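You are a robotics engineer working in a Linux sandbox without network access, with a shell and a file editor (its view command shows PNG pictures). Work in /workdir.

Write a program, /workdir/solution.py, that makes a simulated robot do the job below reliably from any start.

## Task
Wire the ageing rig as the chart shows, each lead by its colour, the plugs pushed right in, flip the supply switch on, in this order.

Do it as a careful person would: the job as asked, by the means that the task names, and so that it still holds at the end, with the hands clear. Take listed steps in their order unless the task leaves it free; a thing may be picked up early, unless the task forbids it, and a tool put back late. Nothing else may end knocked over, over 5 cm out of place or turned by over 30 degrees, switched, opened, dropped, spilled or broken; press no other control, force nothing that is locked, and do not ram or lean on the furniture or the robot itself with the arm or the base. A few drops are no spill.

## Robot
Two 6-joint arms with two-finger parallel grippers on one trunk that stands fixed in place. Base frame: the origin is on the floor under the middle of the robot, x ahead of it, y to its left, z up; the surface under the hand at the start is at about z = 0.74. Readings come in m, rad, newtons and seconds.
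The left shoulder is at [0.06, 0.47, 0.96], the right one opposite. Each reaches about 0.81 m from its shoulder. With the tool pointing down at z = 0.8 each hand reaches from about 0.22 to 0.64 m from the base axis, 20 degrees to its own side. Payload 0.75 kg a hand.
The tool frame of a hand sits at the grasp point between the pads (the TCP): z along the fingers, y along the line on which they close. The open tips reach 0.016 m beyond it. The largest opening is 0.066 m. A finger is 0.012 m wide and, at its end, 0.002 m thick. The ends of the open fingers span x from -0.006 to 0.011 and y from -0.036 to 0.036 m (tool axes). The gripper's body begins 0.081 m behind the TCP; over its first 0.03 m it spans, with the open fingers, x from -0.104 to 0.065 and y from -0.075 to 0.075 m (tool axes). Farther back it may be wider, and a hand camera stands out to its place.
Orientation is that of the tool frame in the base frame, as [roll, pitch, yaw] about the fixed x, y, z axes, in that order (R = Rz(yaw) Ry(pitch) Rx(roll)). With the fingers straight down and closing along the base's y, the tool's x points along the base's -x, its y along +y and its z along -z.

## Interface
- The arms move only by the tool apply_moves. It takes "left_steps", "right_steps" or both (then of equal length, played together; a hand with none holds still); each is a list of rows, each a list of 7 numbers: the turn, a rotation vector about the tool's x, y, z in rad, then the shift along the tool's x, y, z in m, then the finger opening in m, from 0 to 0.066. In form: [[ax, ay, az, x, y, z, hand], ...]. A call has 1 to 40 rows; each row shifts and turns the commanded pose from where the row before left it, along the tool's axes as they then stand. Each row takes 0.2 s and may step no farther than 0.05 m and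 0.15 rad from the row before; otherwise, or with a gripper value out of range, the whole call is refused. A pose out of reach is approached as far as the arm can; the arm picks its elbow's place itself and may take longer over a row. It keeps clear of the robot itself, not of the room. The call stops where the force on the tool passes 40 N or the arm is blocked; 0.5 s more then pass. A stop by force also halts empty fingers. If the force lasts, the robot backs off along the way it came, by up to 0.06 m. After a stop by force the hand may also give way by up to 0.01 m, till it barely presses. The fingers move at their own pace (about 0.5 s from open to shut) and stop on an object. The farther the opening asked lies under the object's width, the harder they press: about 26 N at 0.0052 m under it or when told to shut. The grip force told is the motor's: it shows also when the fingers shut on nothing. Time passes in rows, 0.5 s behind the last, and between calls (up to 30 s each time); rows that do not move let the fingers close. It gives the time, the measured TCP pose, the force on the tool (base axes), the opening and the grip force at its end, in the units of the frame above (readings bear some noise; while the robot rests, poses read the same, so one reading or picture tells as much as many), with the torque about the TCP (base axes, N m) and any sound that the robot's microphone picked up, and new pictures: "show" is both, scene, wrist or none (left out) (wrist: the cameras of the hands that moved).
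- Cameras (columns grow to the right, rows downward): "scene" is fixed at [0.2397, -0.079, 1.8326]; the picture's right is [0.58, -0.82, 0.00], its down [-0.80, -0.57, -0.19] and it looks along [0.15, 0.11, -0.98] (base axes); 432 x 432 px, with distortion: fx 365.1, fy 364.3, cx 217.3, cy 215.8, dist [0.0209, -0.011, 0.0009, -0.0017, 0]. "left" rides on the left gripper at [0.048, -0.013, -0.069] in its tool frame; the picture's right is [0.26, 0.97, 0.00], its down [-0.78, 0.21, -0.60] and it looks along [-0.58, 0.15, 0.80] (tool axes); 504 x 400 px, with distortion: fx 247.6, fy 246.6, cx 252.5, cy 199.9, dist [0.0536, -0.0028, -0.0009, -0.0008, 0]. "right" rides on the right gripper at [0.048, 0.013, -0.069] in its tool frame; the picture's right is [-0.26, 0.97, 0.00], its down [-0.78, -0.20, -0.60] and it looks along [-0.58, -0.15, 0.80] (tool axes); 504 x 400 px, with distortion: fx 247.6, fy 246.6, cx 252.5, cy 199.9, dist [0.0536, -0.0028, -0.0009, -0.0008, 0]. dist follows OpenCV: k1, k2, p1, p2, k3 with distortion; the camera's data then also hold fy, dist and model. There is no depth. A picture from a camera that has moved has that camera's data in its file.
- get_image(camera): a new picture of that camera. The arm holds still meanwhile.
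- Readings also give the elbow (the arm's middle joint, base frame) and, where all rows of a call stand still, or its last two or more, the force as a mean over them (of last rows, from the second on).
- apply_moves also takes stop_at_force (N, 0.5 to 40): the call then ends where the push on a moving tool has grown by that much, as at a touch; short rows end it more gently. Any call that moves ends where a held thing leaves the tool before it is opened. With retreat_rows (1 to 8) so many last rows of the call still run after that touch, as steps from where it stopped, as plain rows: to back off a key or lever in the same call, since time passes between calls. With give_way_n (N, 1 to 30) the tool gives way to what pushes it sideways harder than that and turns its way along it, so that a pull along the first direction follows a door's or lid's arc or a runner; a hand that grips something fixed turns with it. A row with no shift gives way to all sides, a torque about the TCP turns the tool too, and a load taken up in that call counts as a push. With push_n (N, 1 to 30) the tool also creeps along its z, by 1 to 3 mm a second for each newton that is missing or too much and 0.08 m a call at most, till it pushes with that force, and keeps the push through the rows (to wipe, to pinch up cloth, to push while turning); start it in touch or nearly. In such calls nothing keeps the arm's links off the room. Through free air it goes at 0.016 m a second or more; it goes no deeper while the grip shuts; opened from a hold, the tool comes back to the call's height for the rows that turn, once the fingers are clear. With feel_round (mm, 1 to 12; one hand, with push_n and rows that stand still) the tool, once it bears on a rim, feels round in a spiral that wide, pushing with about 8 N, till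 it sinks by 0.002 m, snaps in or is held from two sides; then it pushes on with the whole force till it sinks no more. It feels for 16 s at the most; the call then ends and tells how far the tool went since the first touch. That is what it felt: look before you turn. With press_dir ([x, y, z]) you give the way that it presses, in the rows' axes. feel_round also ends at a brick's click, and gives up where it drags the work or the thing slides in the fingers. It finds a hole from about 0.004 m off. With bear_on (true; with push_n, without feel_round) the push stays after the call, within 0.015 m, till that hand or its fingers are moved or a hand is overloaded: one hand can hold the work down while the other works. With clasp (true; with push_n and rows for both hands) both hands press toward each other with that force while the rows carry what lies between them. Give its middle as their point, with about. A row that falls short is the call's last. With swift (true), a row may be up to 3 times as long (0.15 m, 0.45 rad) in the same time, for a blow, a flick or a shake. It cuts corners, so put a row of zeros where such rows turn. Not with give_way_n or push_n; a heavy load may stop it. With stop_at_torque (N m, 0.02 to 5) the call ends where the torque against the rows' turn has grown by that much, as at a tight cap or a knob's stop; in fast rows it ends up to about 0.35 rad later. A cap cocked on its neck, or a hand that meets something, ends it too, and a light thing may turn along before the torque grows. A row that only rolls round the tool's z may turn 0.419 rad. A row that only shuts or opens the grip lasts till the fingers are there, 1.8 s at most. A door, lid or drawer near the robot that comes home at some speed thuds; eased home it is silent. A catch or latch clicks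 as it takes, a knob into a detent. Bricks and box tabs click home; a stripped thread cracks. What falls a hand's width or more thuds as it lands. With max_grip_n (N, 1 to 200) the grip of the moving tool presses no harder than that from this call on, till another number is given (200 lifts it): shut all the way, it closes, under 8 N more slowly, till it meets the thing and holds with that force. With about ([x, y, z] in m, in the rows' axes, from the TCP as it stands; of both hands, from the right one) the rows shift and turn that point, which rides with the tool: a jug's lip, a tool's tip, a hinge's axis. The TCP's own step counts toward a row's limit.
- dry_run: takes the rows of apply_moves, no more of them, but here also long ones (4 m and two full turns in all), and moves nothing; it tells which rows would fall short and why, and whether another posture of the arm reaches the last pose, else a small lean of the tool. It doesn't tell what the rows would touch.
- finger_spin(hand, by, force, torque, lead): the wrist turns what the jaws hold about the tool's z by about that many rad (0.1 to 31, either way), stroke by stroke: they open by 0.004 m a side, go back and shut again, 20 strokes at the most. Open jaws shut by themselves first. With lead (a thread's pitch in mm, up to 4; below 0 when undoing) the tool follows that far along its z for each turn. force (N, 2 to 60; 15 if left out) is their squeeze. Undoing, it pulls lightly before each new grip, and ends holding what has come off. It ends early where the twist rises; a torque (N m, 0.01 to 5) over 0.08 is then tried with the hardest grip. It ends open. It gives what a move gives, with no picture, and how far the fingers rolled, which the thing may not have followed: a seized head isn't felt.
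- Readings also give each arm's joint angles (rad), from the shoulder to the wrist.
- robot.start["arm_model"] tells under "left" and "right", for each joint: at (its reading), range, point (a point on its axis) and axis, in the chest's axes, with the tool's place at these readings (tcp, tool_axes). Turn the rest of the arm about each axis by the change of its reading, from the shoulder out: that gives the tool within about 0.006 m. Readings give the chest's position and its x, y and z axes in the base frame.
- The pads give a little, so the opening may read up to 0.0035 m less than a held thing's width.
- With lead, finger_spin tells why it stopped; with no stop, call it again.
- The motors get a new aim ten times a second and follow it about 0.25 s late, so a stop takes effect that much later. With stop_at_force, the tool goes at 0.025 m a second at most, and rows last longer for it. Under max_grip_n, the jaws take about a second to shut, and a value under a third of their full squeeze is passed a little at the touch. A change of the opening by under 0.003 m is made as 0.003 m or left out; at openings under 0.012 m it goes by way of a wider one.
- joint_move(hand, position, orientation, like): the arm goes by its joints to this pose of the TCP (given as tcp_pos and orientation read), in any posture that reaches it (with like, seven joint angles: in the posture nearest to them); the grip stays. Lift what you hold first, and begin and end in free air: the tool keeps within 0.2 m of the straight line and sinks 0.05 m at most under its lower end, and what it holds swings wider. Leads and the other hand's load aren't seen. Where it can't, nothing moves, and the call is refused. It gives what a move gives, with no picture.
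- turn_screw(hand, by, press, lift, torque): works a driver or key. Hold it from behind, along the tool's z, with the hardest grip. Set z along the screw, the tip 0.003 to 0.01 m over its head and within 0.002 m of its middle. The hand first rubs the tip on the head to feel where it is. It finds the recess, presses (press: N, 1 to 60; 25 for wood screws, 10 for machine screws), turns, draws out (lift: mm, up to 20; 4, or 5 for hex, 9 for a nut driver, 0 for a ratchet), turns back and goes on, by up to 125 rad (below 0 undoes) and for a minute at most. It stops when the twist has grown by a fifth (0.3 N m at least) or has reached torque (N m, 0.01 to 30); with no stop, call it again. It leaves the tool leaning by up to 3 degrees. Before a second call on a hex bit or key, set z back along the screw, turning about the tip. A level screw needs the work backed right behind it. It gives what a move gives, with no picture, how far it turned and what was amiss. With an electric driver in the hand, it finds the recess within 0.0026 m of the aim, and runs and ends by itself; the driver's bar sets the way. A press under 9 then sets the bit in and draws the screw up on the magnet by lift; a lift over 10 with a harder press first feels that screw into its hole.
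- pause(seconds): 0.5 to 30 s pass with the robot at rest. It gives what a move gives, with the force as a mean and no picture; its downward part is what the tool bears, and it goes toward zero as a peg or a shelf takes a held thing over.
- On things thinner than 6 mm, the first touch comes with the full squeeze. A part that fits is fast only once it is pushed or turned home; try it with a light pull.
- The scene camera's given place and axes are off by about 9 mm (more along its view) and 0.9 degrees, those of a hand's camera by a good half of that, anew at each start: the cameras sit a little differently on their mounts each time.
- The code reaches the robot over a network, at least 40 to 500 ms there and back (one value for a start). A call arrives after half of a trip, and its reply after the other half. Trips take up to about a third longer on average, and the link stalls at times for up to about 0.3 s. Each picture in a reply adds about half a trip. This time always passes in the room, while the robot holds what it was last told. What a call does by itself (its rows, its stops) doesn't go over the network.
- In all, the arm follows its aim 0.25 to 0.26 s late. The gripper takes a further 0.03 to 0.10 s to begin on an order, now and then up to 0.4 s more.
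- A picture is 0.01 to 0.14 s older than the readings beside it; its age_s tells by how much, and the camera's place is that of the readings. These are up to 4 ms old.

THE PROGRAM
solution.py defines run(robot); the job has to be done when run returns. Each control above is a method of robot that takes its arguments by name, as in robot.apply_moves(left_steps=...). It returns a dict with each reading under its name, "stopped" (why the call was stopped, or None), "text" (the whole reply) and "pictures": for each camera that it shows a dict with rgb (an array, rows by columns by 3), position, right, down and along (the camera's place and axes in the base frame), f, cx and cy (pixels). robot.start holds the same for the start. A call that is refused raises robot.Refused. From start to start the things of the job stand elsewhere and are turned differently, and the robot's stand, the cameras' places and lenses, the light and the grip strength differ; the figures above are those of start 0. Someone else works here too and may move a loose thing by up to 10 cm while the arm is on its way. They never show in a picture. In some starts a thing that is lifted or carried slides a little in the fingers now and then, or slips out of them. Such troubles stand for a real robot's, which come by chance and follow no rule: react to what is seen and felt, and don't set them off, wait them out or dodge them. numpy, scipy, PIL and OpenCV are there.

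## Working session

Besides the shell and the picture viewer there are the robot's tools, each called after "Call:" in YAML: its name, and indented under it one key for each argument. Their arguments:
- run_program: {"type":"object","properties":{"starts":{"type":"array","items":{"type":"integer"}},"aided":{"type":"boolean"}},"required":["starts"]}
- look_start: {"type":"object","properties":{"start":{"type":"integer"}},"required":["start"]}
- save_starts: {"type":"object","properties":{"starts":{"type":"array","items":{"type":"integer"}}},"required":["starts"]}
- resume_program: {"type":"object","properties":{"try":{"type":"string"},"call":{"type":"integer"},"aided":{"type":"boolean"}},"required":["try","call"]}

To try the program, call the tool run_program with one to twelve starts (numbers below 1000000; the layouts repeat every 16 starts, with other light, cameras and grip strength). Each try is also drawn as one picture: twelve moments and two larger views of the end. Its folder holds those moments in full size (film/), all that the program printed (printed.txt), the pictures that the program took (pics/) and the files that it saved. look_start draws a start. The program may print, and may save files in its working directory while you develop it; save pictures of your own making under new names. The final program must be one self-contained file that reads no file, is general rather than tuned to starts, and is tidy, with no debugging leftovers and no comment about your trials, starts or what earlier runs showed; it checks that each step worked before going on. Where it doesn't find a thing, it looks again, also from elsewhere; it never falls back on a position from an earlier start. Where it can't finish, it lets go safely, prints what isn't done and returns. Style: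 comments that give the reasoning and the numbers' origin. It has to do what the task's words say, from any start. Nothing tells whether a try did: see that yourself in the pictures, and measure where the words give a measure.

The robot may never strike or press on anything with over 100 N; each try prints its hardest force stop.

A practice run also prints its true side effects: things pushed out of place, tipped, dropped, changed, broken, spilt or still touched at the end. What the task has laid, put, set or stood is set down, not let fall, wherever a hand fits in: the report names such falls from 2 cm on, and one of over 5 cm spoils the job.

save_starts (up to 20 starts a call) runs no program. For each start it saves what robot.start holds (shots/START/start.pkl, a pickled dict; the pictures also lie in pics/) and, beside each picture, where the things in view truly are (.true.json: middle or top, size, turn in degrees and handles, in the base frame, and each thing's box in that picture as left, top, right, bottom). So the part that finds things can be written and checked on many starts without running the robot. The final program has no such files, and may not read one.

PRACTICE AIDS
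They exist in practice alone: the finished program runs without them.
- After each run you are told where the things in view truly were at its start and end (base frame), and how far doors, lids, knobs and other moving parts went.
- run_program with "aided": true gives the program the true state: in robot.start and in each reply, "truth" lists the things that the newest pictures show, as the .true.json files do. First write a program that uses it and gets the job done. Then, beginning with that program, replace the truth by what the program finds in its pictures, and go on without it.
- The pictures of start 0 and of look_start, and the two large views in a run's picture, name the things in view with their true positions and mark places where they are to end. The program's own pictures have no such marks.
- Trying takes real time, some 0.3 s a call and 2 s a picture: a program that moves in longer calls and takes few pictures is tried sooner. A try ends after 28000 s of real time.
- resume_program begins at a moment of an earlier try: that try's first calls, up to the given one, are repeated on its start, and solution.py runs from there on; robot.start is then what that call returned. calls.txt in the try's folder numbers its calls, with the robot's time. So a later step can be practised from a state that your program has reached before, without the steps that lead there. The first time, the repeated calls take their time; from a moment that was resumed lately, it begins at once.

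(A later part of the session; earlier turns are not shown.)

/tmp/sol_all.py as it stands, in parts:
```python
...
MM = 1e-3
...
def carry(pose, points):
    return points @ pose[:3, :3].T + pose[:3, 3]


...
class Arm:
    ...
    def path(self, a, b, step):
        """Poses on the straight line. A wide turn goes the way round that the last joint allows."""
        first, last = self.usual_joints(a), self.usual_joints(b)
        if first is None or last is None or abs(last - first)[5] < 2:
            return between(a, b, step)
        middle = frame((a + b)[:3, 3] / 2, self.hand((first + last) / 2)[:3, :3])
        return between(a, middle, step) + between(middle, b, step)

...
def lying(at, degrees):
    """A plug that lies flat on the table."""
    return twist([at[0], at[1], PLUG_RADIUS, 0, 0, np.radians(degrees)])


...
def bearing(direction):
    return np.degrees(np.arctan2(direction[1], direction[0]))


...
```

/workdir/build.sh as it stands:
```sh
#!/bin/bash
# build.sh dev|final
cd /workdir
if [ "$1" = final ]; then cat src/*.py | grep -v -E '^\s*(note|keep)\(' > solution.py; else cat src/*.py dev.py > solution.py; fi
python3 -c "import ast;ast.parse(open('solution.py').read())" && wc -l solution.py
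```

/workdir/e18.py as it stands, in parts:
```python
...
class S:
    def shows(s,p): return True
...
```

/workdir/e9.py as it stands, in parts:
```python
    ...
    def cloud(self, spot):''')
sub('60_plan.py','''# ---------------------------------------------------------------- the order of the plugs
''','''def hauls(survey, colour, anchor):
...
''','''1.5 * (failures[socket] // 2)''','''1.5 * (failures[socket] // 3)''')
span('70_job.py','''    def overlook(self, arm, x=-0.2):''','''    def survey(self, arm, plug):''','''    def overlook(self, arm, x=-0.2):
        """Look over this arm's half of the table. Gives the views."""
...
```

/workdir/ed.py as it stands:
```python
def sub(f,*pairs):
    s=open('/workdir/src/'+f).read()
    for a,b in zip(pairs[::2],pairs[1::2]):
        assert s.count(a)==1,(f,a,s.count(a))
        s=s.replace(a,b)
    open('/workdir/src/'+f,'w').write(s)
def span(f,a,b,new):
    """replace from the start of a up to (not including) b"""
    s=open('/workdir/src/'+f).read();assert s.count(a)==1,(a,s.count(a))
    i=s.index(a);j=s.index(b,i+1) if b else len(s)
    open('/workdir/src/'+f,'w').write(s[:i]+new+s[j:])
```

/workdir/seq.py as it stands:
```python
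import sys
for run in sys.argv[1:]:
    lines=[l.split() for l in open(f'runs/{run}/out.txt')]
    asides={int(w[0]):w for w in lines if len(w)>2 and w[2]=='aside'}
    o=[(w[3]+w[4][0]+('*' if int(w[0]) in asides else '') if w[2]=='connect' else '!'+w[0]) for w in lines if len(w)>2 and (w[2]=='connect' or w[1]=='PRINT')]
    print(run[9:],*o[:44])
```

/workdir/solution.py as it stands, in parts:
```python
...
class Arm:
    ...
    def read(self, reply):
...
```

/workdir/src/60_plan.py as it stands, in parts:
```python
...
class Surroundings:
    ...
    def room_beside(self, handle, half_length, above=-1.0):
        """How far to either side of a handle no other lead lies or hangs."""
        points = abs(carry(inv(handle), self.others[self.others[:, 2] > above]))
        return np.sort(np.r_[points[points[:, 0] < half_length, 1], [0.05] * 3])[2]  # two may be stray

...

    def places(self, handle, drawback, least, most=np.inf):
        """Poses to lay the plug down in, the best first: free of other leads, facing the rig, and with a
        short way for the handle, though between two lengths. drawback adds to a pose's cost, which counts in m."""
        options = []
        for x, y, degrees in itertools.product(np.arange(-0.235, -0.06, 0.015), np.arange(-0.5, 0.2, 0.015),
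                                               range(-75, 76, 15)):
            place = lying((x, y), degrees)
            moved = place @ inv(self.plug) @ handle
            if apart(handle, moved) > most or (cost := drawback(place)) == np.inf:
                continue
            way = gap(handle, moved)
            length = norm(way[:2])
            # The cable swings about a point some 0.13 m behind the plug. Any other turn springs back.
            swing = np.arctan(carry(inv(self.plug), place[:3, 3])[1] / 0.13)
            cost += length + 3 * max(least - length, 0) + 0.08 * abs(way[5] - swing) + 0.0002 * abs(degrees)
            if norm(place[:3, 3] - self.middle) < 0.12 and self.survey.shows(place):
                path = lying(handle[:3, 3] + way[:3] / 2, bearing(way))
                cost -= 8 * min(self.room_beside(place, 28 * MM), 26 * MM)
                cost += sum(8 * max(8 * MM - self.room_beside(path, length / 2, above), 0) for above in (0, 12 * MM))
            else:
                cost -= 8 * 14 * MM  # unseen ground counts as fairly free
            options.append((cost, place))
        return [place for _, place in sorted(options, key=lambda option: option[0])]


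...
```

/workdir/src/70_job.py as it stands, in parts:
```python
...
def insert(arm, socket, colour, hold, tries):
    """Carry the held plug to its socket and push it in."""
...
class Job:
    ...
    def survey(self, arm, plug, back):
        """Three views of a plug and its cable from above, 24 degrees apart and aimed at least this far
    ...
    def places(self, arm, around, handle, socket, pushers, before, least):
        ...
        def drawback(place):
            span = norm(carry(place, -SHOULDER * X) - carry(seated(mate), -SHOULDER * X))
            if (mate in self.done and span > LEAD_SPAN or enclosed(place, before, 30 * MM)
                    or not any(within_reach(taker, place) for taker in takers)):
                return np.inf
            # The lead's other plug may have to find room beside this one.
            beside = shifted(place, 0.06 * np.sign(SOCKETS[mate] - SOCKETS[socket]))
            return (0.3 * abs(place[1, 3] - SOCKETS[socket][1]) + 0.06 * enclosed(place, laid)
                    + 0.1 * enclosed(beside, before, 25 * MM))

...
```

```bash
cd /workdir && cat > /tmp/p.py <<'E'
import sys;sys.path.insert(0,'/workdir')
from ed import *
span('60_plan.py','''            if norm(place[:3, 3] - self.middle) < 0.12 and self.survey.shows(place):''','''            else:
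                cost -= 8 * 14''','''            # The fingers shouldn't pass through a hanging lead, nor the cable be laid across any.
            cost += 8 * (self.crowding(handle[:3, 3], moved[:3, 3], above=12 * MM)
                         + self.crowding(carry(self.plug, -0.06 * X), carry(place, -0.06 * X), above=0))
            if norm(place[:3, 3] - self.middle) < 0.12 and self.survey.shows(place):
                cost -= 8 * min(self.room_beside(place, 28 * MM), 26 * MM)
''')
sub('60_plan.py','''    def places(self, handle, drawback''','''    def crowding(self, a, b, above):
        """By how much other leads come nearer than 8 mm to the way between two points."""
        return max(8 * MM - self.room_beside(lying((a + b) / 2, bearing(b - a)), norm(b - a) / 2, above), 0)

    def places(self, handle, drawback''')
sub('70_job.py','return (0.3 * abs(place','return (0.2 * abs(place')
E
python /tmp/p.py && time python e18.py
```

```text
0 [A -73,38,-9>-145,-80,-30] [2 -66,109,-9>-130,-20,-60] IN OUT [4 -83,-408,3>-145,-410,0] B [1 -90,-242,15>-175,-230,30] D 3 1 4 C A 2
1 [2 -60,-8,-21>-130,-20,-30] OUT IN [4 -128,-402,6>-145,-410,0] B [1 -134,-278,0>-175,-245,15] 3 D [A -89,-83,-21>-130,-65,-15] 1 4 C A 2
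2 [2 -75,21,-28>-190,-50,-75] IN OUT [C -129,-381,-8>-175,-395,-15] [4 -118,-302,-8>-190,-290,0] B [1 -47,-172,30>-145,-140,75] 3 D 1 C 4 A 2
3 [2 -87,41,-14>-220,25,-30] OUT IN [4 -142,-373,20>-160,-395,15] [1 -54,-162,-5>-160,-155,0] [B -60,-242,-5>-175,-260,-15] 3 D 1 B 4 C A 2
4 OUT IN [4 -123,-391,-1>-145,-410,-15] B [1 -119,-251,19>-175,-245,30] 3 D [A -75,-91,-5>-100,-50,15] 1 4 C A 2
5 [2 -65,1,-10>-130,-20,-30] IN OUT [4 -121,-389,20>-145,-410,15] B [1 -96,-257,26>-175,-260,45] 3 D [A -79,-78,-10>-130,-65,0] 1 4 C A 2
6 IN OUT [C -50,-427,-1>-115,-500,-30] [4 -48,-347,-1>-190,-305,15] [1 -136,-282,-16>-175,-215,0] 3 D B 1 C 4 A 2
7 [2 -60,9,-7>-175,-5,-15] IN OUT [C -89,-437,-9>-160,-440,-15] [4 -51,-367,-9>-145,-410,-30] B 3 D [A -76,-74,-7>-100,-50,0] 1 4 C A 2
8 [2 -85,-4,-19>-130,-20,-15] IN OUT B [1 -107,-230,-5>-175,-215,0] 3 D 1 4 C A 2
9 OUT IN [4 -133,-394,28>-145,-410,30] B [1 -61,-275,10>-175,-260,30] 3 D [A -102,-77,28>-100,-50,30] 1 4 C A 2
10 IN OUT B [1 -113,-267,20>-175,-260,30] 3 D [A -103,-83,20>-130,-65,30] 1 4 C A 2
11 [2 -110,6,10>-130,-20,0] OUT IN B [1 -138,-240,-9>-175,-230,0] 3 D [A -96,-73,10>-100,-50,15] 1 4 C A 2
12 OUT IN B [1 -59,-276,-19>-175,-230,-15] 3 D 1 4 C A 2
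13 [2 -114,4,-5>-175,-5,0] IN OUT [4 -67,-441,20>-100,-470,15] B [1 -47,-285,1>-175,-335,-15] 3 D 1 4 C A 2
14 (missing) OUT IN [4 -77,-447,16>-115,-455,15] B [1 -117,-259,23>-175,-260,30] D 3 1 4 C 2 A
15 OUT IN [C -71,-369,9>-175,-410,0] [4 -81,-289,9>-190,-290,15] B [1 -58,-253,3>-175,-260,15] 3 D [A -84,-84,24>-100,-50,45] 1 C 4 A 2
real	0m53.550s
user	0m51.398s
sys	0m0.130s
```

```bash
cd /workdir && ./build.sh dev && cp -r src src_018 && python -c "import ast;ast.parse(open('solution.py').read())" && (python -m pyflakes solution.py 2>/dev/null | head); cat dev.py
```

```text
1619 solution.py
# ======== development wrapper: logging only
import pickle, builtins, traceback, time, sys
LOG = []
_out = open('out.txt', 'w')
np.set_printoptions(precision=4, suppress=True, linewidth=200)
def dbg(*a): builtins.print(len(LOG) - 1, *a, file=_out, flush=True)
class Spy:
    def __init__(s, robot):
        s.r, s.start, s.Refused = robot, robot.start, robot.Refused
        s.keep(robot.start, 'start', None)
    def keep(s, r, tag, side):
        e = {k: v for k, v in r.items() if k != 'pictures'}
        e['pictures'] = {k: dict(v, rgb=cv2.imencode('.png', v['rgb'])[1]) for k, v in r.get('pictures', {}).items()}
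        e['tag'], e['side'] = tag, side
        e['cal'] = {a.side: (a.origin, a.unknowns, a.lag) for a in ARMS}
        LOG.append(e)
    def apply_moves(s, **kw):
        r = s.r.apply_moves(**kw)
        f = sys._getframe(1); names = []
        while f and f.f_code.co_name != 'run':
            if f.f_code.co_name not in ('send', 'move', 'look'): names.append(f.f_code.co_name)
            f = f.f_back
        s.keep(r, '<'.join(names[:2]), 'left' if 'left_steps' in kw else 'right')
        LOG[-1]['kw'] = kw
        extra = [l for l in r['text'].splitlines() if not l.startswith(('left', 'right', 'chest', 'clock', 'picture'))]
        if r['stopped'] or any('heard' in l or 'reach' in l for l in extra): dbg('  !!', r['clock'], r['stopped'], [l[:150] for l in extra])
        return r
    def __getattr__(s, n): return getattr(s.r, n)
ARMS = []
_init = Arm.__init__
def _init2(self, *a): _init(self, *a); ARMS.append(self)
Arm.__init__ = _init2
_run = run
def run(robot):
    try: _run(Spy(robot))
    except Exception:
        dbg(traceback.format_exc()); builtins.print(traceback.format_exc()[-600:])
    finally: pickle.dump(LOG, open('log.pkl', 'wb'))
def note(*a): dbg('t%.0f' % LOG[-1]['clock'], *[np.round(x, 3 if np.max(np.abs(x), initial=0) < .6 else 1) if isinstance(x, np.ndarray) else round(float(x), 4) if isinstance(x, (float, np.floating)) else x for x in a])
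def keep(name, o): LOG[-1][name] = {k: v for k, v in vars(o).items() if k != 'survey'}
def print(*a): dbg('PRINT', *a); builtins.print(*a)
_choose = Job.choose
def _choose2(self):
    if LOG[-1]['clock'] > 1700: raise Stuck('dev time cap')
    return _choose(self)
Job.choose = _choose2
```

Call:
run_program:
  starts: [81,82,83,87,93,94,95,96,104,118,121,122]

```text
start 81: the program ran to its end; ended at 735 s after 410 calls; force stops 0; side effects: none; picture: runs/018_start81/film.png
truly, at the start (base frame, m): white lead middle [0.312, 0.268, 0.743]; white plug middle [0.44, 0.281, 0.746], turned -102.0 degrees; white plug middle [0.422, 0.203, 0.746], turned -102.0 degrees; red lead middle [0.276, -0.213, 0.743]; red plug middle [0.398, -0.173, 0.746], turned -90.0 degrees; red plug middle [0.398, -0.253, 0.746], turned -90.0 degrees; yellow lead middle [0.343, 0.103, 0.743]; yellow plug middle [0.472, 0.097, 0.746], turned -111.0 degrees; yellow plug middle [0.443, 0.022, 0.746], turned -111.0 degrees; blue lead middle [0.27, -0.031, 0.743]; blue plug middle [0.399, -0.027, 0.746], turned -107.0 degrees; blue plug middle [0.376, -0.104, 0.746], turned -107.0 degrees; green lead middle [0.287, -0.35, 0.743]; green plug middle [0.404, -0.297, 0.746], turned -84.0 degrees; green plug middle [0.413, -0.376, 0.746], turned -84.0 degrees; supply switch middle [0.574, 0.248, 0.818], slid to 0.0 (shut 0.0, open 0.016)
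truly, at the end (base frame, m): white lead middle [0.398, 0.177, 0.756]; white plug middle [0.517, 0.24, 0.776], turned -91.0 degrees; white plug middle [0.516, 0.105, 0.775], turned -90.0 degrees; red lead middle [0.422, -0.1, 0.756]; red plug middle [0.516, 0.05, 0.776], turned -86.0 degrees; red plug middle [0.517, -0.247, 0.776], turned -90.0 degrees; yellow lead middle [0.404, -0.092, 0.757]; yellow plug middle [0.517, 0.009, 0.776], turned -92.0 degrees; yellow plug middle [0.517, -0.191, 0.776], turned -90.0 degrees; blue lead middle [0.431, -0.196, 0.759]; blue plug middle [0.517, -0.033, 0.776], turned -89.0 degrees; blue plug middle [0.517, -0.359, 0.776], turned -90.0 degrees; green lead middle [0.407, -0.189, 0.756]; green plug middle [0.517, -0.075, 0.775], turned -89.0 degrees; green plug middle [0.516, -0.303, 0.775], turned -90.0 degrees; supply switch middle [0.574, 0.232, 0.818], slid to 0.016 (shut 0.0, open 0.016)
truly, parts that move: supply switch slides from 0 (shut) to 16 (open) mm: 0 at the start, 0 to 16 on the way, 16 at the end; brown kit box right front ear turns from 90 (shut) to 0 (open) degrees: -0 at the start, -0 to -0 on the way, -0 at the end
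All five leads are in as the chart shows, and the supply is on.

start 82: the program ran to its end; ended at 791 s after 463 calls; force stops 0; side effects: none; picture: runs/018_start82/film.png
truly, at the start (base frame, m): white lead middle [0.349, 0.276, 0.743]; white plug middle [0.464, 0.333, 0.746], turned -82.0 degrees; white plug middle [0.475, 0.253, 0.746], turned -82.0 degrees; red lead middle [0.39, -0.162, 0.743]; red plug middle [0.485, -0.067, 0.746], turned -88.0 degrees; red plug middle [0.488, -0.147, 0.746], turned -88.0 degrees; yellow lead middle [0.331, 0.149, 0.743]; yellow plug middle [0.457, 0.126, 0.746], turned -118.0 degrees; yellow plug middle [0.419, 0.056, 0.746], turned -118.0 degrees; blue lead middle [0.265, -0.093, 0.743]; blue plug middle [0.359, -0.004, 0.746], turned -65.0 degrees; blue plug middle [0.393, -0.076, 0.746], turned -65.0 degrees; green lead middle [0.288, -0.22, 0.743]; green plug middle [0.414, -0.197, 0.747], turned -98.0 degrees; green plug middle [0.403, -0.276, 0.746], turned -98.0 degrees; supply switch middle [0.574, 0.248, 0.818], slid to 0.0 (shut 0.0, open 0.016)
truly, at the end (base frame, m): white lead middle [0.398, 0.172, 0.758]; white plug middle [0.517, 0.24, 0.776], turned -90.0 degrees; white plug middle [0.517, 0.106, 0.776], turned -92.0 degrees; red lead middle [0.428, -0.114, 0.753]; red plug middle [0.516, 0.049, 0.776], turned -85.0 degrees; red plug middle [0.517, -0.247, 0.776], turned -90.0 degrees; yellow lead middle [0.426, -0.084, 0.762]; yellow plug middle [0.517, -0.191, 0.776], turned -90.0 degrees; yellow plug middle [0.517, 0.009, 0.776], turned -89.0 degrees; blue lead middle [0.431, -0.196, 0.757]; blue plug middle [0.517, -0.033, 0.776], turned -89.0 degrees; blue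 plug middle [0.517, -0.359, 0.775], turned -90.0 degrees; green lead middle [0.407, -0.192, 0.757]; green plug middle [0.517, -0.076, 0.776], turned -88.0 degrees; green plug middle [0.516, -0.303, 0.775], turned -91.0 degrees; supply switch middle [0.574, 0.232, 0.818], slid to 0.016 (shut 0.0, open 0.016)
truly, parts that move: supply switch slides from 0 (shut) to 16 (open) mm: 0 at the start, 0 to 16 on the way, 16 at the end; brown kit box right front ear turns from 90 (shut) to 0 (open) degrees: -0 at the start, -0 to -0 on the way, -0 at the end; brown kit box right back ear turns from 90 (shut) to 0 (open) degrees: 0 at the start, 0 to 0 on the way, 0 at the end; brown kit box right side turns from 90 (shut) to 0 (open) degrees: -0 at the start, -0 to -0 on the way, -0 at the end
red lead to 1: the plug isn't where it was seen
red lead to 1: the plug isn't where it was seen
blue lead to D: the plug isn't where it was seen
yellow lead to 2: the plug isn't where it was seen
All five leads are in as the chart shows, and the supply is on.

start 83: the program ran to its end; ended at 821 s after 415 calls; force stops 0; side effects: none; picture: runs/018_start83/film.png
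truly, at the start (base frame, m): white lead middle [0.291, 0.227, 0.743]; white plug middle [0.406, 0.28, 0.746], turned -81.0 degrees; white plug middle [0.418, 0.202, 0.746], turned -84.0 degrees; red lead middle [0.353, -0.087, 0.743]; red plug middle [0.478, -0.057, 0.746], turned -95.0 degrees; red plug middle [0.472, -0.137, 0.746], turned -95.0 degrees; yellow lead middle [0.317, 0.137, 0.744]; yellow plug middle [0.445, 0.146, 0.746], turned -101.0 degrees; yellow plug middle [0.427, 0.07, 0.746], turned -105.0 degrees; blue lead middle [0.301, -0.03, 0.744]; blue plug middle [0.432, -0.021, 0.746], turned -103.0 degrees; blue plug middle [0.408, -0.098, 0.746], turned -103.0 degrees; green lead middle [0.289, -0.347, 0.743]; green plug middle [0.39, -0.268, 0.746], turned -70.0 degrees; green plug middle [0.417, -0.343, 0.746], turned -70.0 degrees; supply switch middle [0.574, 0.248, 0.818], slid to 0.0 (shut 0.0, open 0.016)
truly, at the end (base frame, m): white lead middle [0.398, 0.176, 0.757]; white plug middle [0.517, 0.24, 0.776], turned -90.0 degrees; red lead middle [0.432, -0.114, 0.758]; red plug middle [0.516, 0.05, 0.776], turned -86.0 degrees; red plug middle [0.517, -0.247, 0.776], turned -90.0 degrees; yellow lead middle [0.404, -0.092, 0.758]; yellow plug middle [0.517, 0.01, 0.776], turned -93.0 degrees; yellow plug middle [0.517, -0.191, 0.776], turned -90.0 degrees; blue lead middle [0.431, -0.19, 0.759]; blue plug middle [0.516, -0.033, 0.775], turned -88.0 degrees; blue plug middle [0.517, -0.359, 0.776], turned -91.0 degrees; green lead middle [0.407, -0.188, 0.757]; green plug middle [0.517, -0.075, 0.776], turned -90.0 degrees; green plug middle [0.517, -0.303, 0.775], turned -90.0 degrees; supply switch middle [0.574, 0.232, 0.818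], slid to 0.016 (shut 0.0, open 0.016); puck light middle [0.405, 0.435, 0.748], turned -90.0 degrees
truly, parts that move: supply switch slides from 0 (shut) to 16 (open) mm: 0 at the start, 0 to 16 on the way, 16 at the end; brown kit box right front ear turns from 90 (shut) to 0 (open) degrees: -0 at the start, -0 to -0 on the way, -0 at the end; brown kit box right side turns from 90 (shut) to 0 (open) degrees: -0 at the start, -0 to -0 on the way, -0 at the end
white lead to IN: the plug isn't where it was seen
red lead to B: the plug isn't where it was seen
All five leads are in as the chart shows, and the supply is on.

start 87: the program ran to its end; ended at 744 s after 444 calls; force stops 0; side effects: none; picture: runs/018_start87/film.png
truly, at the start (base frame, m): white lead middle [0.31, 0.088, 0.743]; white plug middle [0.42, 0.158, 0.747], turned -72.0 degrees; white plug middle [0.437, 0.074, 0.746], turned -80.0 degrees; red lead middle [0.265, -0.211, 0.743]; red plug middle [0.367, -0.134, 0.746], turned -71.0 degrees; red plug middle [0.393, -0.209, 0.746], turned -71.0 degrees; yellow lead middle [0.343, 0.087, 0.745]; yellow plug middle [0.472, 0.114, 0.746], turned -99.0 degrees; yellow plug middle [0.456, 0.031, 0.746], turned -92.0 degrees; blue lead middle [0.343, -0.037, 0.743]; blue plug middle [0.471, -0.051, 0.746], turned -114.0 degrees; blue plug middle [0.437, -0.124, 0.746], turned -114.0 degrees; green lead middle [0.345, -0.278, 0.743]; green plug middle [0.481, -0.262, 0.746], turned -118.0 degrees; green plug middle [0.443, -0.332, 0.746], turned -118.0 degrees; supply switch middle [0.574, 0.248, 0.818], slid to 0.0 (shut 0.0, open 0.016)
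truly, at the end (base frame, m): white lead middle [0.398, 0.169, 0.756]; white plug middle [0.517, 0.24, 0.775], turned -90.0 degrees; white plug middle [0.517, 0.105, 0.776], turned -90.0 degrees; red lead middle [0.421, -0.1, 0.756]; red plug middle [0.516, 0.05, 0.776], turned -86.0 degrees; red plug middle [0.516, -0.247, 0.776], turned -89.0 degrees; yellow lead middle [0.404, -0.091, 0.757]; yellow plug middle [0.517, 0.01, 0.776], turned -92.0 degrees; yellow plug middle [0.517, -0.191, 0.775], turned -91.0 degrees; blue lead middle [0.435, -0.194, 0.761]; blue plug middle [0.516, -0.359, 0.776], turned -91.0 degrees; blue plug middle [0.517, -0.033, 0.776], turned 91.0 degrees; green lead middle [0.409, -0.203, 0.757]; green plug middle [0.517, -0.075, 0.776], turned -90.0 degrees; green plug middle [0.516, -0.303, 0.776], turned -89.0 degrees; supply switch middle [0.574, 0.232, 0.818], slid to 0.016 (shut 0.0, open 0.016)
truly, parts that move: supply switch slides from 0 (shut) to 16 (open) mm: 0 at the start, 0 to 16 on the way, 16 at the end
white lead to OUT: the plug isn't where it was seen
green lead to C: the plug isn't where it was seen
blue lead to 3: the plug isn't where it was seen
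All five leads are in as the chart shows, and the supply is on.

start 93: the program ran to its end; ended at 741 s after 435 calls; force stops 0; side effects: none; picture: runs/018_start93/film.png
truly, at the start (base frame, m): white lead middle [0.331, 0.109, 0.743]; white plug middle [0.45, 0.155, 0.746], turned -87.0 degrees; white plug middle [0.455, 0.075, 0.746], turned -87.0 degrees; red lead middle [0.364, -0.221, 0.743]; red plug middle [0.485, -0.18, 0.746], turned -86.0 degrees; red plug middle [0.486, -0.259, 0.746], turned -90.0 degrees; yellow lead middle [0.293, 0.081, 0.744]; yellow plug middle [0.418, 0.109, 0.746], turned -93.0 degrees; yellow plug middle [0.411, 0.03, 0.746], turned -96.0 degrees; blue lead middle [0.345, -0.129, 0.743]; blue plug middle [0.452, -0.057, 0.746], turned -71.0 degrees; blue plug middle [0.474, -0.134, 0.746], turned -78.0 degrees; green lead middle [0.364, -0.416, 0.743]; green plug middle [0.465, -0.336, 0.746], turned -69.0 degrees; green plug middle [0.493, -0.411, 0.746], turned -69.0 degrees; supply switch middle [0.574, 0.248, 0.818], slid to 0.0 (shut 0.0, open 0.016)
truly, at the end (base frame, m): white lead middle [0.398, 0.169, 0.758]; white plug middle [0.517, 0.24, 0.776], turned -90.0 degrees; white plug middle [0.517, 0.105, 0.776], turned -90.0 degrees; red lead middle [0.421, -0.099, 0.756]; red plug middle [0.516, 0.05, 0.776], turned -87.0 degrees; red plug middle [0.517, -0.247, 0.775], turned -90.0 degrees; yellow lead middle [0.404, -0.093, 0.758]; yellow plug middle [0.517, 0.009, 0.776], turned -90.0 degrees; yellow plug middle [0.517, -0.191, 0.776], turned -90.0 degrees; blue lead middle [0.431, -0.194, 0.757]; blue plug middle [0.517, -0.033, 0.776], turned -89.0 degrees; blue plug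 middle [0.517, -0.359, 0.776], turned -90.0 degrees; green lead middle [0.407, -0.189, 0.757]; green plug middle [0.517, -0.075, 0.776], turned -90.0 degrees; green plug middle [0.517, -0.303, 0.776], turned -90.0 degrees; supply switch middle [0.574, 0.232, 0.818], slid to 0.016 (shut 0.0, open 0.016)
truly, parts that move: supply switch slides from 0 (shut) to 16 (open) mm: 0 at the start, 0 to 16 on the way, 16 at the end; brown kit box right front ear turns from 90 (shut) to 0 (open) degrees: -0 at the start, -0 to -0 on the way, -0 at the end; brown kit box right back ear turns from 90 (shut) to 0 (open) degrees: 0 at the start, 0 to 0 on the way, 0 at the end
red lead to 1: the plug isn't where it was seen
green lead to C: the plug isn't where it was seen
All five leads are in as the chart shows, and the supply is on.

start 94: the program ran to its end; ended at 780 s after 397 calls; force stops 1, the hardest at 40 N; side effects: none; picture: runs/018_start94/film.png
truly, at the start (base frame, m): white lead middle [0.338, 0.246, 0.743]; white plug middle [0.466, 0.235, 0.746], turned -113.0 degrees; white plug middle [0.435, 0.161, 0.746], turned -113.0 degrees; red lead middle [0.32, -0.239, 0.743]; red plug middle [0.416, -0.154, 0.746], turned -66.0 degrees; red plug middle [0.448, -0.227, 0.746], turned -66.0 degrees; yellow lead middle [0.348, 0.053, 0.743]; yellow plug middle [0.471, 0.089, 0.746], turned -92.0 degrees; yellow plug middle [0.468, 0.009, 0.746], turned -92.0 degrees; blue lead middle [0.268, 0.009, 0.744]; blue plug middle [0.384, 0.065, 0.746], turned -82.0 degrees; blue plug middle [0.395, -0.014, 0.746], turned -82.0 degrees; green lead middle [0.348, -0.414, 0.743]; green plug middle [0.455, -0.342, 0.746], turned -74.0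 degrees; green plug middle [0.477, -0.419, 0.746], turned -74.0 degrees; supply switch middle [0.574, 0.248, 0.818], slid to 0.0 (shut 0.0, open 0.016)
truly, at the end (base frame, m): white lead middle [0.398, 0.176, 0.757]; white plug middle [0.517, 0.24, 0.776], turned -90.0 degrees; white plug middle [0.517, 0.105, 0.776], turned -90.0 degrees; red lead middle [0.422, -0.099, 0.756]; red plug middle [0.517, 0.05, 0.776], turned -88.0 degrees; red plug middle [0.517, -0.247, 0.775], turned -90.0 degrees; yellow lead middle [0.403, -0.093, 0.757]; yellow plug middle [0.516, 0.009, 0.775], turned -93.0 degrees; yellow plug middle [0.517, -0.191, 0.775], turned -90.0 degrees; blue lead middle [0.431, -0.196, 0.758]; blue plug middle [0.517, -0.033, 0.776], turned -89.0 degrees; blue plug middle [0.517, -0.359, 0.776], turned -90.0 degrees; green lead middle [0.407, -0.188, 0.757]; green plug middle [0.517, -0.075, 0.776], turned -90.0 degrees; green plug middle [0.517, -0.303, 0.775], turned -90.0 degrees; supply switch middle [0.574, 0.232, 0.818], slid to 0.016 (shut 0.0, open 0.016)
truly, parts that move: supply switch slides from 0 (shut) to 16 (open) mm: 0 at the start, 0 to 16 on the way, 16 at the end
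blue lead to 3: the plug isn't where it was seen
green lead to C: the plug isn't where it was seen
All five leads are in as the chart shows, and the supply is on.

start 95: the program ran to its end; ended at 849 s after 480 calls; force stops 0; side effects: none; picture: runs/018_start95/film.png
truly, at the start (base frame, m): white lead middle [0.281, 0.242, 0.743]; white plug middle [0.409, 0.261, 0.746], turned -100.0 degrees; white plug middle [0.395, 0.182, 0.746], turned -100.0 degrees; red lead middle [0.357, -0.188, 0.744]; red plug middle [0.474, -0.148, 0.746], turned -86.0 degrees; red plug middle [0.484, -0.216, 0.746], turned -91.0 degrees; yellow lead middle [0.32, 0.007, 0.743]; yellow plug middle [0.414, 0.094, 0.746], turned -65.0 degrees; yellow plug middle [0.448, 0.021, 0.746], turned -65.0 degrees; blue lead middle [0.292, -0.109, 0.743]; blue plug middle [0.392, -0.029, 0.746], turned -70.0 degrees; blue plug middle [0.42, -0.104, 0.746], turned -70.0 degrees; green lead middle [0.335, -0.244, 0.743]; green plug middle [0.451, -0.184, 0.746], turned -80.0 degrees; green plug middle [0.461, -0.264, 0.746], turned -81.0 degrees; supply switch middle [0.574, 0.248, 0.818], slid to 0.0 (shut 0.0, open 0.016)
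truly, at the end (base frame, m): white lead middle [0.398, 0.176, 0.757]; white plug middle [0.517, 0.24, 0.776], turned -90.0 degrees; white plug middle [0.517, 0.105, 0.775], turned -90.0 degrees; red lead middle [0.421, -0.101, 0.756]; red plug middle [0.516, 0.05, 0.776], turned -86.0 degrees; red plug middle [0.517, -0.247, 0.776], turned -92.0 degrees; yellow lead middle [0.403, -0.094, 0.757]; yellow plug middle [0.517, 0.009, 0.775], turned -91.0 degrees; yellow plug middle [0.517, -0.191, 0.776], turned -90.0 degrees; blue lead middle [0.43, -0.196, 0.758]; blue plug middle [0.517, -0.033, 0.776], turned -90.0 degrees; blue plug middle [0.516, -0.359, 0.775], turned -90.0 degrees; green lead middle [0.409, -0.189, 0.757]; green plug middle [0.517, -0.075, 0.776], turned -90.0 degrees; green plug middle [0.517, -0.303, 0.776], turned -90.0 degrees; supply switch middle [0.574, 0.232, 0.818], slid to 0.016 (shut 0.0, open 0.016)
truly, parts that move: supply switch slides from 0 (shut) to 16 (open) mm: 0 at the start, 0 to 16 on the way, 16 at the end; brown kit box right back ear turns from 90 (shut) to 0 (open) degrees: 0 at the start, 0 to 0 on the way, 0 at the end; brown kit box right front ear turns from 90 (shut) to 0 (open) degrees: -0 at the start, -0 to -0 on the way, -0 at the end; brown kit box right side turns from 90 (shut) to 0 (open) degrees: -0 at the start, -0 to -0 on the way, -0 at the end; brown kit box right lid wing turns from 90 (shut) to 0 (open) degrees: 0 at the start, 0 to 0 on the way, 0 at the end
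red lead to 1: the plug isn't where it was seen
green lead to 4: the plug isn't where it was seen
green lead to 4: the plug isn't where it was seen
green lead to 4: the plug isn't where it was seen
All five leads are in as the chart shows, and the supply is on.

start 96: the program ran to its end; ended at 904 s after 487 calls; force stops 0; side effects: none; picture: runs/018_start96/film.png
truly, at the start (base frame, m): white lead middle [0.354, 0.272, 0.743]; white plug middle [0.468, 0.338, 0.746], turned -78.0 degrees; white plug middle [0.479, 0.26, 0.746], turned -77.0 degrees; red lead middle [0.335, -0.207, 0.743]; red plug middle [0.442, -0.137, 0.746], turned -75.0 degrees; red plug middle [0.463, -0.214, 0.746], turned -75.0 degrees; yellow lead middle [0.342, 0.197, 0.744]; yellow plug middle [0.466, 0.214, 0.746], turned -101.0 degrees; yellow plug middle [0.459, 0.143, 0.746], turned -99.0 degrees; blue lead middle [0.264, -0.003, 0.743]; blue plug middle [0.373, 0.065, 0.746], turned -76.0 degrees; blue plug middle [0.393, -0.012, 0.746], turned -76.0 degrees; green lead middle [0.329, -0.349, 0.743]; green plug middle [0.449, -0.303, 0.746], turned -87.0 degrees; green plug middle [0.453, -0.383, 0.746], turned -87.0 degrees; supply switch middle [0.574, 0.248, 0.818], slid to 0.0 (shut 0.0, open 0.016)
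truly, at the end (base frame, m): white lead middle [0.398, 0.175, 0.757]; white plug middle [0.517, 0.24, 0.776], turned -90.0 degrees; white plug middle [0.517, 0.105, 0.776], turned -90.0 degrees; red lead middle [0.422, -0.1, 0.755]; red plug middle [0.516, 0.05, 0.776], turned -86.0 degrees; red plug middle [0.517, -0.247, 0.776], turned -90.0 degrees; yellow lead middle [0.425, -0.084, 0.766]; yellow plug middle [0.517, -0.191, 0.776], turned -91.0 degrees; yellow plug middle [0.517, 0.008, 0.776], turned -89.0 degrees; blue lead middle [0.43, -0.196, 0.758]; blue plug middle [0.517, -0.033, 0.776], turned -89.0 degrees; blue plug middle [0.517, -0.359, 0.776], turned -90.0 degrees; green lead middle [0.407, -0.19, 0.758]; green plug middle [0.517, -0.075, 0.776], turned -90.0 degrees; green plug middle [0.517, -0.303, 0.776], turned -90.0 degrees; supply switch middle [0.574, 0.232, 0.818], slid to 0.016 (shut 0.0, open 0.016)
truly, parts that move: supply switch slides from 0 (shut) to 16 (open) mm: 0 at the start, 0 to 16 on the way, 16 at the end
blue lead to 3: the plug isn't where it was seen
green lead to C: the plug didn't go in
yellow lead to 2: the plug isn't where it was seen
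All five leads are in as the chart shows, and the supply is on.

start 104: the program ran to its end; ended at 750 s after 393 calls; force stops 0; side effects: none; picture: runs/018_start104/film.png
truly, at the start (base frame, m): white lead middle [0.32, 0.144, 0.743]; white plug middle [0.415, 0.23, 0.746], turned -66.0 degrees; white plug middle [0.448, 0.157, 0.746], turned -66.0 degrees; red lead middle [0.286, -0.133, 0.743]; red plug middle [0.425, -0.125, 0.746], turned -99.0 degrees; red plug middle [0.386, -0.16, 0.746], turned -78.0 degrees; yellow lead middle [0.318, 0.103, 0.743]; yellow plug middle [0.447, 0.101, 0.746], turned -109.0 degrees; yellow plug middle [0.42, 0.025, 0.746], turned -109.0 degrees; blue lead middle [0.357, -0.018, 0.743]; blue plug middle [0.486, -0.023, 0.746], turned -110.0 degrees; blue plug middle [0.458, -0.098, 0.746], turned -112.0 degrees; green lead middle [0.265, -0.271, 0.743]; green plug middle [0.39, -0.3, 0.746], turned -121.0 degrees; green plug middle [0.349, -0.369, 0.746], turned -121.0 degrees; supply switch middle [0.574, 0.248, 0.818], slid to 0.0 (shut 0.0, open 0.016)
truly, at the end (base frame, m): white lead middle [0.445, 0.104, 0.767]; white plug middle [0.517, 0.239, 0.776], turned -88.0 degrees; white plug middle [0.516, 0.104, 0.776], turned -87.0 degrees; red lead middle [0.424, -0.103, 0.756]; red plug middle [0.517, 0.05, 0.776], turned -87.0 degrees; red plug middle [0.516, -0.247, 0.775], turned -90.0 degrees; yellow lead middle [0.408, -0.089, 0.757]; yellow plug middle [0.517, 0.01, 0.776], turned -92.0 degrees; yellow plug middle [0.517, -0.191, 0.776], turned -90.0 degrees; blue lead middle [0.43, -0.197, 0.758]; blue plug middle [0.516, -0.034, 0.776], turned -88.0 degrees; blue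 plug middle [0.517, -0.359, 0.775], turned -90.0 degrees; green lead middle [0.407, -0.188, 0.756]; green plug middle [0.517, -0.075, 0.776], turned -90.0 degrees; green plug middle [0.517, -0.303, 0.775], turned -90.0 degrees; supply switch middle [0.574, 0.232, 0.818], slid to 0.016 (shut 0.0, open 0.016)
truly, parts that move: supply switch slides from 0 (shut) to 16 (open) mm: 0 at the start, 0 to 16 on the way, 16 at the end; brown kit box right side turns from 90 (shut) to 0 (open) degrees: -0 at the start, -0 to -0 on the way, -0 at the end; brown kit box right front ear turns from 90 (shut) to 0 (open) degrees: -0 at the start, -0 to -0 on the way, -0 at the end
yellow lead to 2: the plug isn't where it was seen
All five leads are in as the chart shows, and the supply is on.

start 118: the program ran to its end; ended at 822 s after 490 calls; force stops 0; side effects: none; picture: runs/018_start118/film.png
truly, at the start (base frame, m): white lead middle [0.358, 0.306, 0.743]; white plug middle [0.486, 0.314, 0.746], turned -105.0 degrees; white plug middle [0.466, 0.236, 0.746], turned -105.0 degrees; red lead middle [0.267, -0.182, 0.744]; red plug middle [0.396, -0.177, 0.747], turned -105.0 degrees; red plug middle [0.373, -0.254, 0.747], turned -105.0 degrees; yellow lead middle [0.288, 0.047, 0.743]; yellow plug middle [0.404, 0.1, 0.746], turned -84.0 degrees; yellow plug middle [0.413, 0.021, 0.746], turned -84.0 degrees; blue lead middle [0.316, -0.123, 0.744]; blue plug middle [0.414, -0.04, 0.746], turned -68.0 degrees; blue plug middle [0.445, -0.114, 0.746], turned -68.0 degrees; green lead middle [0.361, -0.279, 0.743]; green plug middle [0.484, -0.241, 0.746], turned -91.0 degrees; green plug middle [0.482, -0.321, 0.746], turned -91.0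 degrees; supply switch middle [0.574, 0.248, 0.818], slid to 0.0 (shut 0.0, open 0.016)
truly, at the end (base frame, m): white lead middle [0.398, 0.17, 0.757]; white plug middle [0.517, 0.24, 0.776], turned -90.0 degrees; white plug middle [0.517, 0.105, 0.776], turned -90.0 degrees; red lead middle [0.421, -0.101, 0.759]; red plug middle [0.516, 0.05, 0.776], turned -86.0 degrees; red plug middle [0.517, -0.247, 0.775], turned -91.0 degrees; yellow lead middle [0.404, -0.092, 0.757]; yellow plug middle [0.517, 0.009, 0.776], turned -90.0 degrees; yellow plug middle [0.517, -0.191, 0.776], turned -91.0 degrees; blue lead middle [0.43, -0.198, 0.756]; blue plug middle [0.516, -0.034, 0.776], turned -86.0 degrees; blue plug middle [0.517, -0.359, 0.776], turned -90.0 degrees; green lead middle [0.407, -0.187, 0.756]; green plug middle [0.517, -0.075, 0.776], turned -89.0 degrees; green plug middle [0.517, -0.303, 0.775], turned -90.0 degrees; supply switch middle [0.574, 0.232, 0.818], slid to 0.016 (shut 0.0, open 0.016)
truly, parts that move: supply switch slides from 0 (shut) to 16 (open) mm: 0 at the start, 0 to 16 on the way, 16 at the end; brown kit box right back ear turns from 90 (shut) to 0 (open) degrees: 0 at the start, 0 to 0 on the way, 0 at the end; brown kit box right side turns from 90 (shut) to 0 (open) degrees: -0 at the start, -0 to -0 on the way, -0 at the end; brown kit box right front ear turns from 90 (shut) to 0 (open) degrees: -0 at the start, -0 to -0 on the way, -0 at the end
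green lead to C: the plug isn't where it was seen
green lead to 4: the plug isn't where it was seen
green lead to 4: the plug isn't where it was seen
green lead to 4: the plug isn't where it was seen
green lead to 4: the plug isn't where it was seen
green lead to C: the plug isn't where it was seen
All five leads are in as the chart shows, and the supply is on.

start 121: the program ran to its end; ended at 793 s after 450 calls; force stops 0; side effects: none; picture: runs/018_start121/film.png
truly, at the start (base frame, m): white lead middle [0.297, 0.273, 0.743]; white plug middle [0.425, 0.261, 0.746], turned -113.0 degrees; white plug middle [0.393, 0.187, 0.746], turned -113.0 degrees; red lead middle [0.358, -0.231, 0.743]; red plug middle [0.471, -0.17, 0.746], turned -79.0 degrees; red plug middle [0.485, -0.248, 0.746], turned -79.0 degrees; yellow lead middle [0.302, 0.006, 0.744]; yellow plug middle [0.39, 0.098, 0.746], turned -62.0 degrees; yellow plug middle [0.43, 0.028, 0.746], turned -64.0 degrees; blue lead middle [0.27, -0.045, 0.743]; blue plug middle [0.398, -0.036, 0.747], turned -105.0 degrees; blue plug middle [0.378, -0.114, 0.746], turned -105.0 degrees; green lead middle [0.31, -0.382, 0.743]; green plug middle [0.399, -0.289, 0.746], turned -62.0 degrees; green plug middle [0.437, -0.36, 0.746], turned -62.0 degrees; supply switch middle [0.574, 0.248, 0.818], slid to 0.0 (shut 0.0, open 0.016)
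truly, at the end (base frame, m): white lead middle [0.398, 0.175, 0.756]; white plug middle [0.517, 0.24, 0.775], turned -91.0 degrees; white plug middle [0.517, 0.105, 0.776], turned -90.0 degrees; red lead middle [0.433, -0.113, 0.759]; red plug middle [0.517, 0.05, 0.776], turned -88.0 degrees; red plug middle [0.516, -0.247, 0.775], turned -90.0 degrees; yellow lead middle [0.427, -0.1, 0.763]; yellow plug middle [0.517, 0.009, 0.776], turned -92.0 degrees; yellow plug middle [0.516, -0.191, 0.777], turned -91.0 degrees; blue lead middle [0.431, -0.197, 0.757]; blue plug middle [0.516, -0.034, 0.776], turned -87.0 degrees; blue plug middle [0.516, -0.359, 0.775], turned -90.0 degrees; green lead middle [0.408, -0.195, 0.758]; green plug middle [0.517, -0.075, 0.776], turned -90.0 degrees; green plug middle [0.517, -0.303, 0.775], turned -90.0 degrees; supply switch middle [0.574, 0.232, 0.818], slid to 0.016 (shut 0.0, open 0.016)
truly, parts that move: supply switch slides from 0 (shut) to 16 (open) mm: 0 at the start, 0 to 16 on the way, 16 at the end; brown kit box right front ear turns from 90 (shut) to 0 (open) degrees: -0 at the start, -0 to -0 on the way, -0 at the end; brown kit box right side turns from 90 (shut) to 0 (open) degrees: -0 at the start, -0 to -0 on the way, -0 at the end; brown kit box right back ear turns from 90 (shut) to 0 (open) degrees: 0 at the start, 0 to 0 on the way, 0 at the end
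white lead to IN: the plug isn't where it was seen
All five leads are in as the chart shows, and the supply is on.

start 122: the program ran to its end; ended at 1297 s after 645 calls; force stops 1, the hardest at 40 N; side effects: none; picture: runs/018_start122/film.png
truly, at the start (base frame, m): white lead middle [0.288, 0.175, 0.743]; white plug middle [0.387, 0.257, 0.746], turned -68.0 degrees; white plug middle [0.416, 0.183, 0.746], turned -68.0 degrees; red lead middle [0.318, -0.242, 0.743]; red plug middle [0.419, -0.162, 0.746], turned -70.0 degrees; red plug middle [0.447, -0.238, 0.746], turned -70.0 degrees; yellow lead middle [0.307, 0.02, 0.744]; yellow plug middle [0.415, 0.1, 0.746], turned -66.0 degrees; yellow plug middle [0.429, 0.022, 0.746], turned -68.0 degrees; blue lead middle [0.283, -0.071, 0.744]; blue plug middle [0.397, -0.04, 0.747], turned -101.0 degrees; blue plug middle [0.412, -0.118, 0.746], turned -95.0 degrees; green lead middle [0.297, -0.383, 0.743]; green plug middle [0.413, -0.327, 0.746], turned -83.0 degrees; green plug middle [0.423, -0.407, 0.746], turned -83.0 degrees; supply switch middle [0.574, 0.248, 0.818], slid to 0.0 (shut 0.0, open 0.016)
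truly, at the end (base frame, m): white lead middle [0.398, 0.17, 0.757]; white plug middle [0.517, 0.24, 0.776], turned -90.0 degrees; white plug middle [0.517, 0.105, 0.776], turned -90.0 degrees; red lead middle [0.47, -0.097, 0.769]; red plug middle [0.517, 0.05, 0.776], turned -87.0 degrees; red plug middle [0.517, -0.247, 0.776], turned -91.0 degrees; yellow lead middle [0.465, -0.08, 0.763]; yellow plug middle [0.517, -0.191, 0.776], turned 89.0 degrees; yellow plug middle [0.516, 0.008, 0.776], turned 93.0 degrees; blue lead middle [0.433, -0.195, 0.757]; blue plug middle [0.517, -0.033, 0.776], turned -89.0 degrees; blue plug middle [0.517, -0.359, 0.776], turned -90.0 degrees; green lead middle [0.41, -0.198, 0.755]; green plug middle [0.517, -0.075, 0.776], turned -90.0 degrees; green plug middle [0.517, -0.303, 0.775], turned -90.0 degrees; supply switch middle [0.574, 0.232, 0.818], slid to 0.016 (shut 0.0, open 0.016)
truly, parts that move: supply switch slides from 0 (shut) to 16 (open) mm: 0 at the start, 0 to 16 on the way, 16 at the end
yellow lead to A: the plug isn't where it was seen
red lead to 1: a move fell short (out of reach)
red lead to 1: the plug isn't where it was seen
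yellow lead to A: the plug isn't where it was seen
yellow lead to A: the plug isn't where it was seen
yellow lead to A: the plug isn't where it was seen
yellow lead to A: the plug isn't where it was seen
yellow lead to A: the plug isn't where it was seen
yellow lead to A: the plug isn't where it was seen
yellow lead to A: the plug isn't where it was seen
yellow lead to A: the plug isn't where it was seen
yellow lead to A: no part of the cable lies free
yellow lead to 2: the plug isn't where it was seen
All five leads are in as the chart shows, and the supply is on.
```

```bash
cd /workdir && python seq.py $(ls runs | grep ^018) && grep -h '!!' runs/018_start94/out.txt | grep -v snap | cut -c1-220 | head; for r in runs/018*; do echo $r $(grep -c 'pop' $r/out.txt) $(grep -c 'thud' $r/out.txt); done
```

```text
104 2l* INl OUTl Br 1r* 3r Dr 1r 4r Cr Ar 2l* !340 2l !392
118 INl OUTl Cr* !109 4r* !133 1r* 3r Dr Br 1r 4r* !287 4r* !304 4r* !322 4r* 4r !364 Cr Ar 2l !489
121 OUTl !59 INl 4r* Br 1r* 3r Dr Ar* 1r* 1r* 1r 4r Cr Ar 2l !449
122 INl OUTl Br 1r* 3r Dr Ar* !208 1r !224 !229 1r* 1r* 1l* 1l* 1l 4r Cr !405 !416 !428 !440 !452 !464 !476 !488 !504 Ar* Ar !548 2r !644
81 2l* OUTl INl 4r* Br 1r* 3r Dr Ar* 1r 4r Cr Ar 2l !409
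82 2l* INl OUTl Cr* 4r* Br !185 1r* !202 3r !231 Dr 1r Cr 4r* 4r Al* Ar !410 2r !462
83 2l* OUTl !75 INl 4r* 1r* !146 Br* 3r Dr Br 1r 4r Cr Ar 2l !414
87 2l* INl !77 OUTl Cr* !127 4r* Br Dr !199 3r 1r* 1r 4r Cr Ar 2l !443
93 2l* INl OUTl 4r* Br 1r* !163 1r* 3r Dr 1r 4r !300 Cr Ar 2l !434
94 OUTl INl 4r* Br 1r* Dr !176 3r Ar* 1r 4r !287 Cr Ar 2l !396
95 OUTl INl Cr* 4r* Br 1r* !163 3l Dr Ar* 1r Cr 4r* !318 4r* !336 4r* !354 4r* 4r Ar 2l !479
96 Al* 2l* INl OUTl 4r* Br 1r* Dr !209 3r 1r 4r Cr !328 Cr Al* Ar* Ar !419 2r* 2r !486
390   !! 768.4 None ['heard: click', 'stops so far: 1, the hardest at 40 N']
runs/018_start104 0 0
runs/018_start118 0 0
runs/018_start121 0 0
runs/018_start122 0 0
runs/018_start81 0 0
runs/018_start82 0 0
runs/018_start83 0 0
runs/018_start87 0 0
runs/018_start93 0 0
runs/018_start94 0 0
runs/018_start95 0 0
runs/018_start96 0 0
```

```bash
cd /workdir && grep -E 'choose|connect|aside|PRINT|haul|!!' runs/018_start122/out.txt | grep -v snap | cut -c1-190 | head -90; cat e16.py
```

```text
31 t76 choose IN []
35 t86 connect IN left [-0.113  0.078  0.007] 21.5347 1 0.024 10
57 t119 choose OUT []
60 t127 connect OUT left [-0.14   0.156  0.007] 40.1054 1 0.024 13
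89 t178 choose B []
92 t186 connect B right [-0.083 -0.342  0.007] 20.4998 1 0.024 11
112 t217 choose 1 [('3', 'D')]
115 t225 connect 1 right [-0.107 -0.262  0.007] 16.8743 1 0.024 12
115 t225 aside (0.0095, 0.0135) 0.024 [0. 0. 0. 0. 0. 0.] [-0.175 -0.26   0.007] 30.0
130 t253 choose 3 []
133 t260 connect 3 right [-0.133 -0.145  0.007] -10.9209 1 0.024 9
154 t292 choose D []
157 t299 connect D right [-0.101 -0.239  0.007] -9.9081 1 0.024 12
186 t352 choose A [('1', 'B'), ('4', 'C')]
190 t362 connect A right [-0.09  -0.142  0.007] 80.2115 1 0.024 3
190 t362 aside (0.0095, 0.0135) 0.024 [0. 0. 0. 0. 0. 0.] [-0.1   -0.05   0.007] 75.0
205 t391 choose A [('1', 'B'), ('4', 'C')]
208 PRINT yellow lead to A: the plug isn't where it was seen
211 t406 choose 1 []
214 t414 connect 1 right [-0.117 -0.26   0.007] 43.3401 1 0.0198 15
224 PRINT red lead to 1: a move fell short (out of reach)
226 t436 choose 1 []
229 PRINT red lead to 1: the plug isn't where it was seen
232 t452 connect 1 right [-0.127 -0.221  0.007] 61.9742 1 0.0077 17
232 t452 aside (0.0007, 0.006) 0.0136 [-0.028 -0.062  0.003  0.     0.     0.217] [-0.16  -0.2    0.007] 75.0
247 t481 connect 1 right [-0.156 -0.203  0.007] 75.1177 1 0.024 19
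247 t481 aside (0.0095, 0.0135) 0.024 [0. 0. 0. 0. 0. 0.] [-0.16  -0.125  0.007] 45.0
262 t516 connect 1 left [-0.158 -0.143  0.007] 104.6452 1 0.024 16
262 t516 aside (0.0095, 0.0135) 0.024 [0. 0. 0. 0. 0. 0.] [-0.16  -0.08   0.007] 75.0
274 t538 choose 1 []
282 t557 haul 1 right 0.024 [-0.145 -0.119  0.007] 104.0362 [-0.19  -0.179  0.007] 70.5122
302 t597 connect 1 left [-0.181 -0.147  0.007] 69.2642 1 0.024 16
302 t597 aside (0.0095, 0.0135) 0.024 [0. 0. 0. 0. 0. 0.] [-0.19  -0.095  0.007] 75.0
316 t627 connect 1 left [-0.19  -0.097  0.007] 86.4356 1 0.024 18
344 t680 choose 4 []
347 t688 connect 4 right [-0.116 -0.432  0.007] 7.869 1 0.024 10
369 t724 choose C []
372 t732 connect C right [-0.113 -0.493  0.007] -67.609 1 0.024 14
401 t785 choose A []
405 PRINT yellow lead to A: the plug isn't where it was seen
416 PRINT yellow lead to A: the plug isn't where it was seen
428 PRINT yellow lead to A: the plug isn't where it was seen
440 PRINT yellow lead to A: the plug isn't where it was seen
448 t898 choose A []
452 PRINT yellow lead to A: the plug isn't where it was seen
464 PRINT yellow lead to A: the plug isn't where it was seen
476 PRINT yellow lead to A: the plug isn't where it was seen
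488 PRINT yellow lead to A: the plug isn't where it was seen
496 t1012 choose A []
504 PRINT yellow lead to A: no part of the cable lies free
504 t1031 choose A []
508 t1042 connect A right [-0.134  0.019  0.007] 115.8287 1 0.0069 18
508 t1042 aside (0.0007, 0.006) 0.024 [ 0.027 -0.052  0.003  0.     0.     0.132] [-0.085 -0.035  0.007] 60.0
523 t1073 connect A right [-0.113 -0.022  0.007] 88.0446 1 0.024 21
544 t1110 choose 2 []
548 PRINT yellow lead to 2: the plug isn't where it was seen
552 t1131 connect 2 right [-0.116 -0.051  0.007] 100.5008 1 0.024 15
607   !! 1222.2 stopped in row 3 (right hand): the force on the tool passed its limit at 40 N (the readings are from after the stop); the commanded pose is now the measured one ['stops so fa
638   !! 1285.7 None ['heard: click', 'stops so far: 1, the hardest at 40 N']
644 PRINT All five leads are in as the chart shows, and the supply is on.
"""e16.py RUN lo hi: wide top view at each connect"""
from rp import *
run=sys.argv[1];lo,hi=int(sys.argv[2]),int(sys.argv[3]);L=log(run);A=arms_of(L);ims=[]
S=[i for i in range(lo,min(hi,len(L))) if L[i]['tag'].startswith('survey') and L[i]['pictures']]
lines=[l.split() for l in open(f'runs/{run}/out.txt')]
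k=0
while k<len(S)-2:
    i=S[k+1];im=np.ascontiguousarray(bgr(rgb_of(L[i]))[::-1,::-1][90:]);txt=' '.join(w[3] +w[4][0] if w[2]=='connect' else '*' if w[2]=='aside' else '!'+w[5] for w in lines if int(w[0])==S[k+2] and len(w)>5 and (w[2] in('connect','aside') or w[1]=='PRINT'))
    cv2.putText(im,f"{S[k+2]} {txt}",(5,25),0,.9,(255,0,255),2);ims.append(im);k+=3
mont(ims,'v/a.png',5,.76)
```

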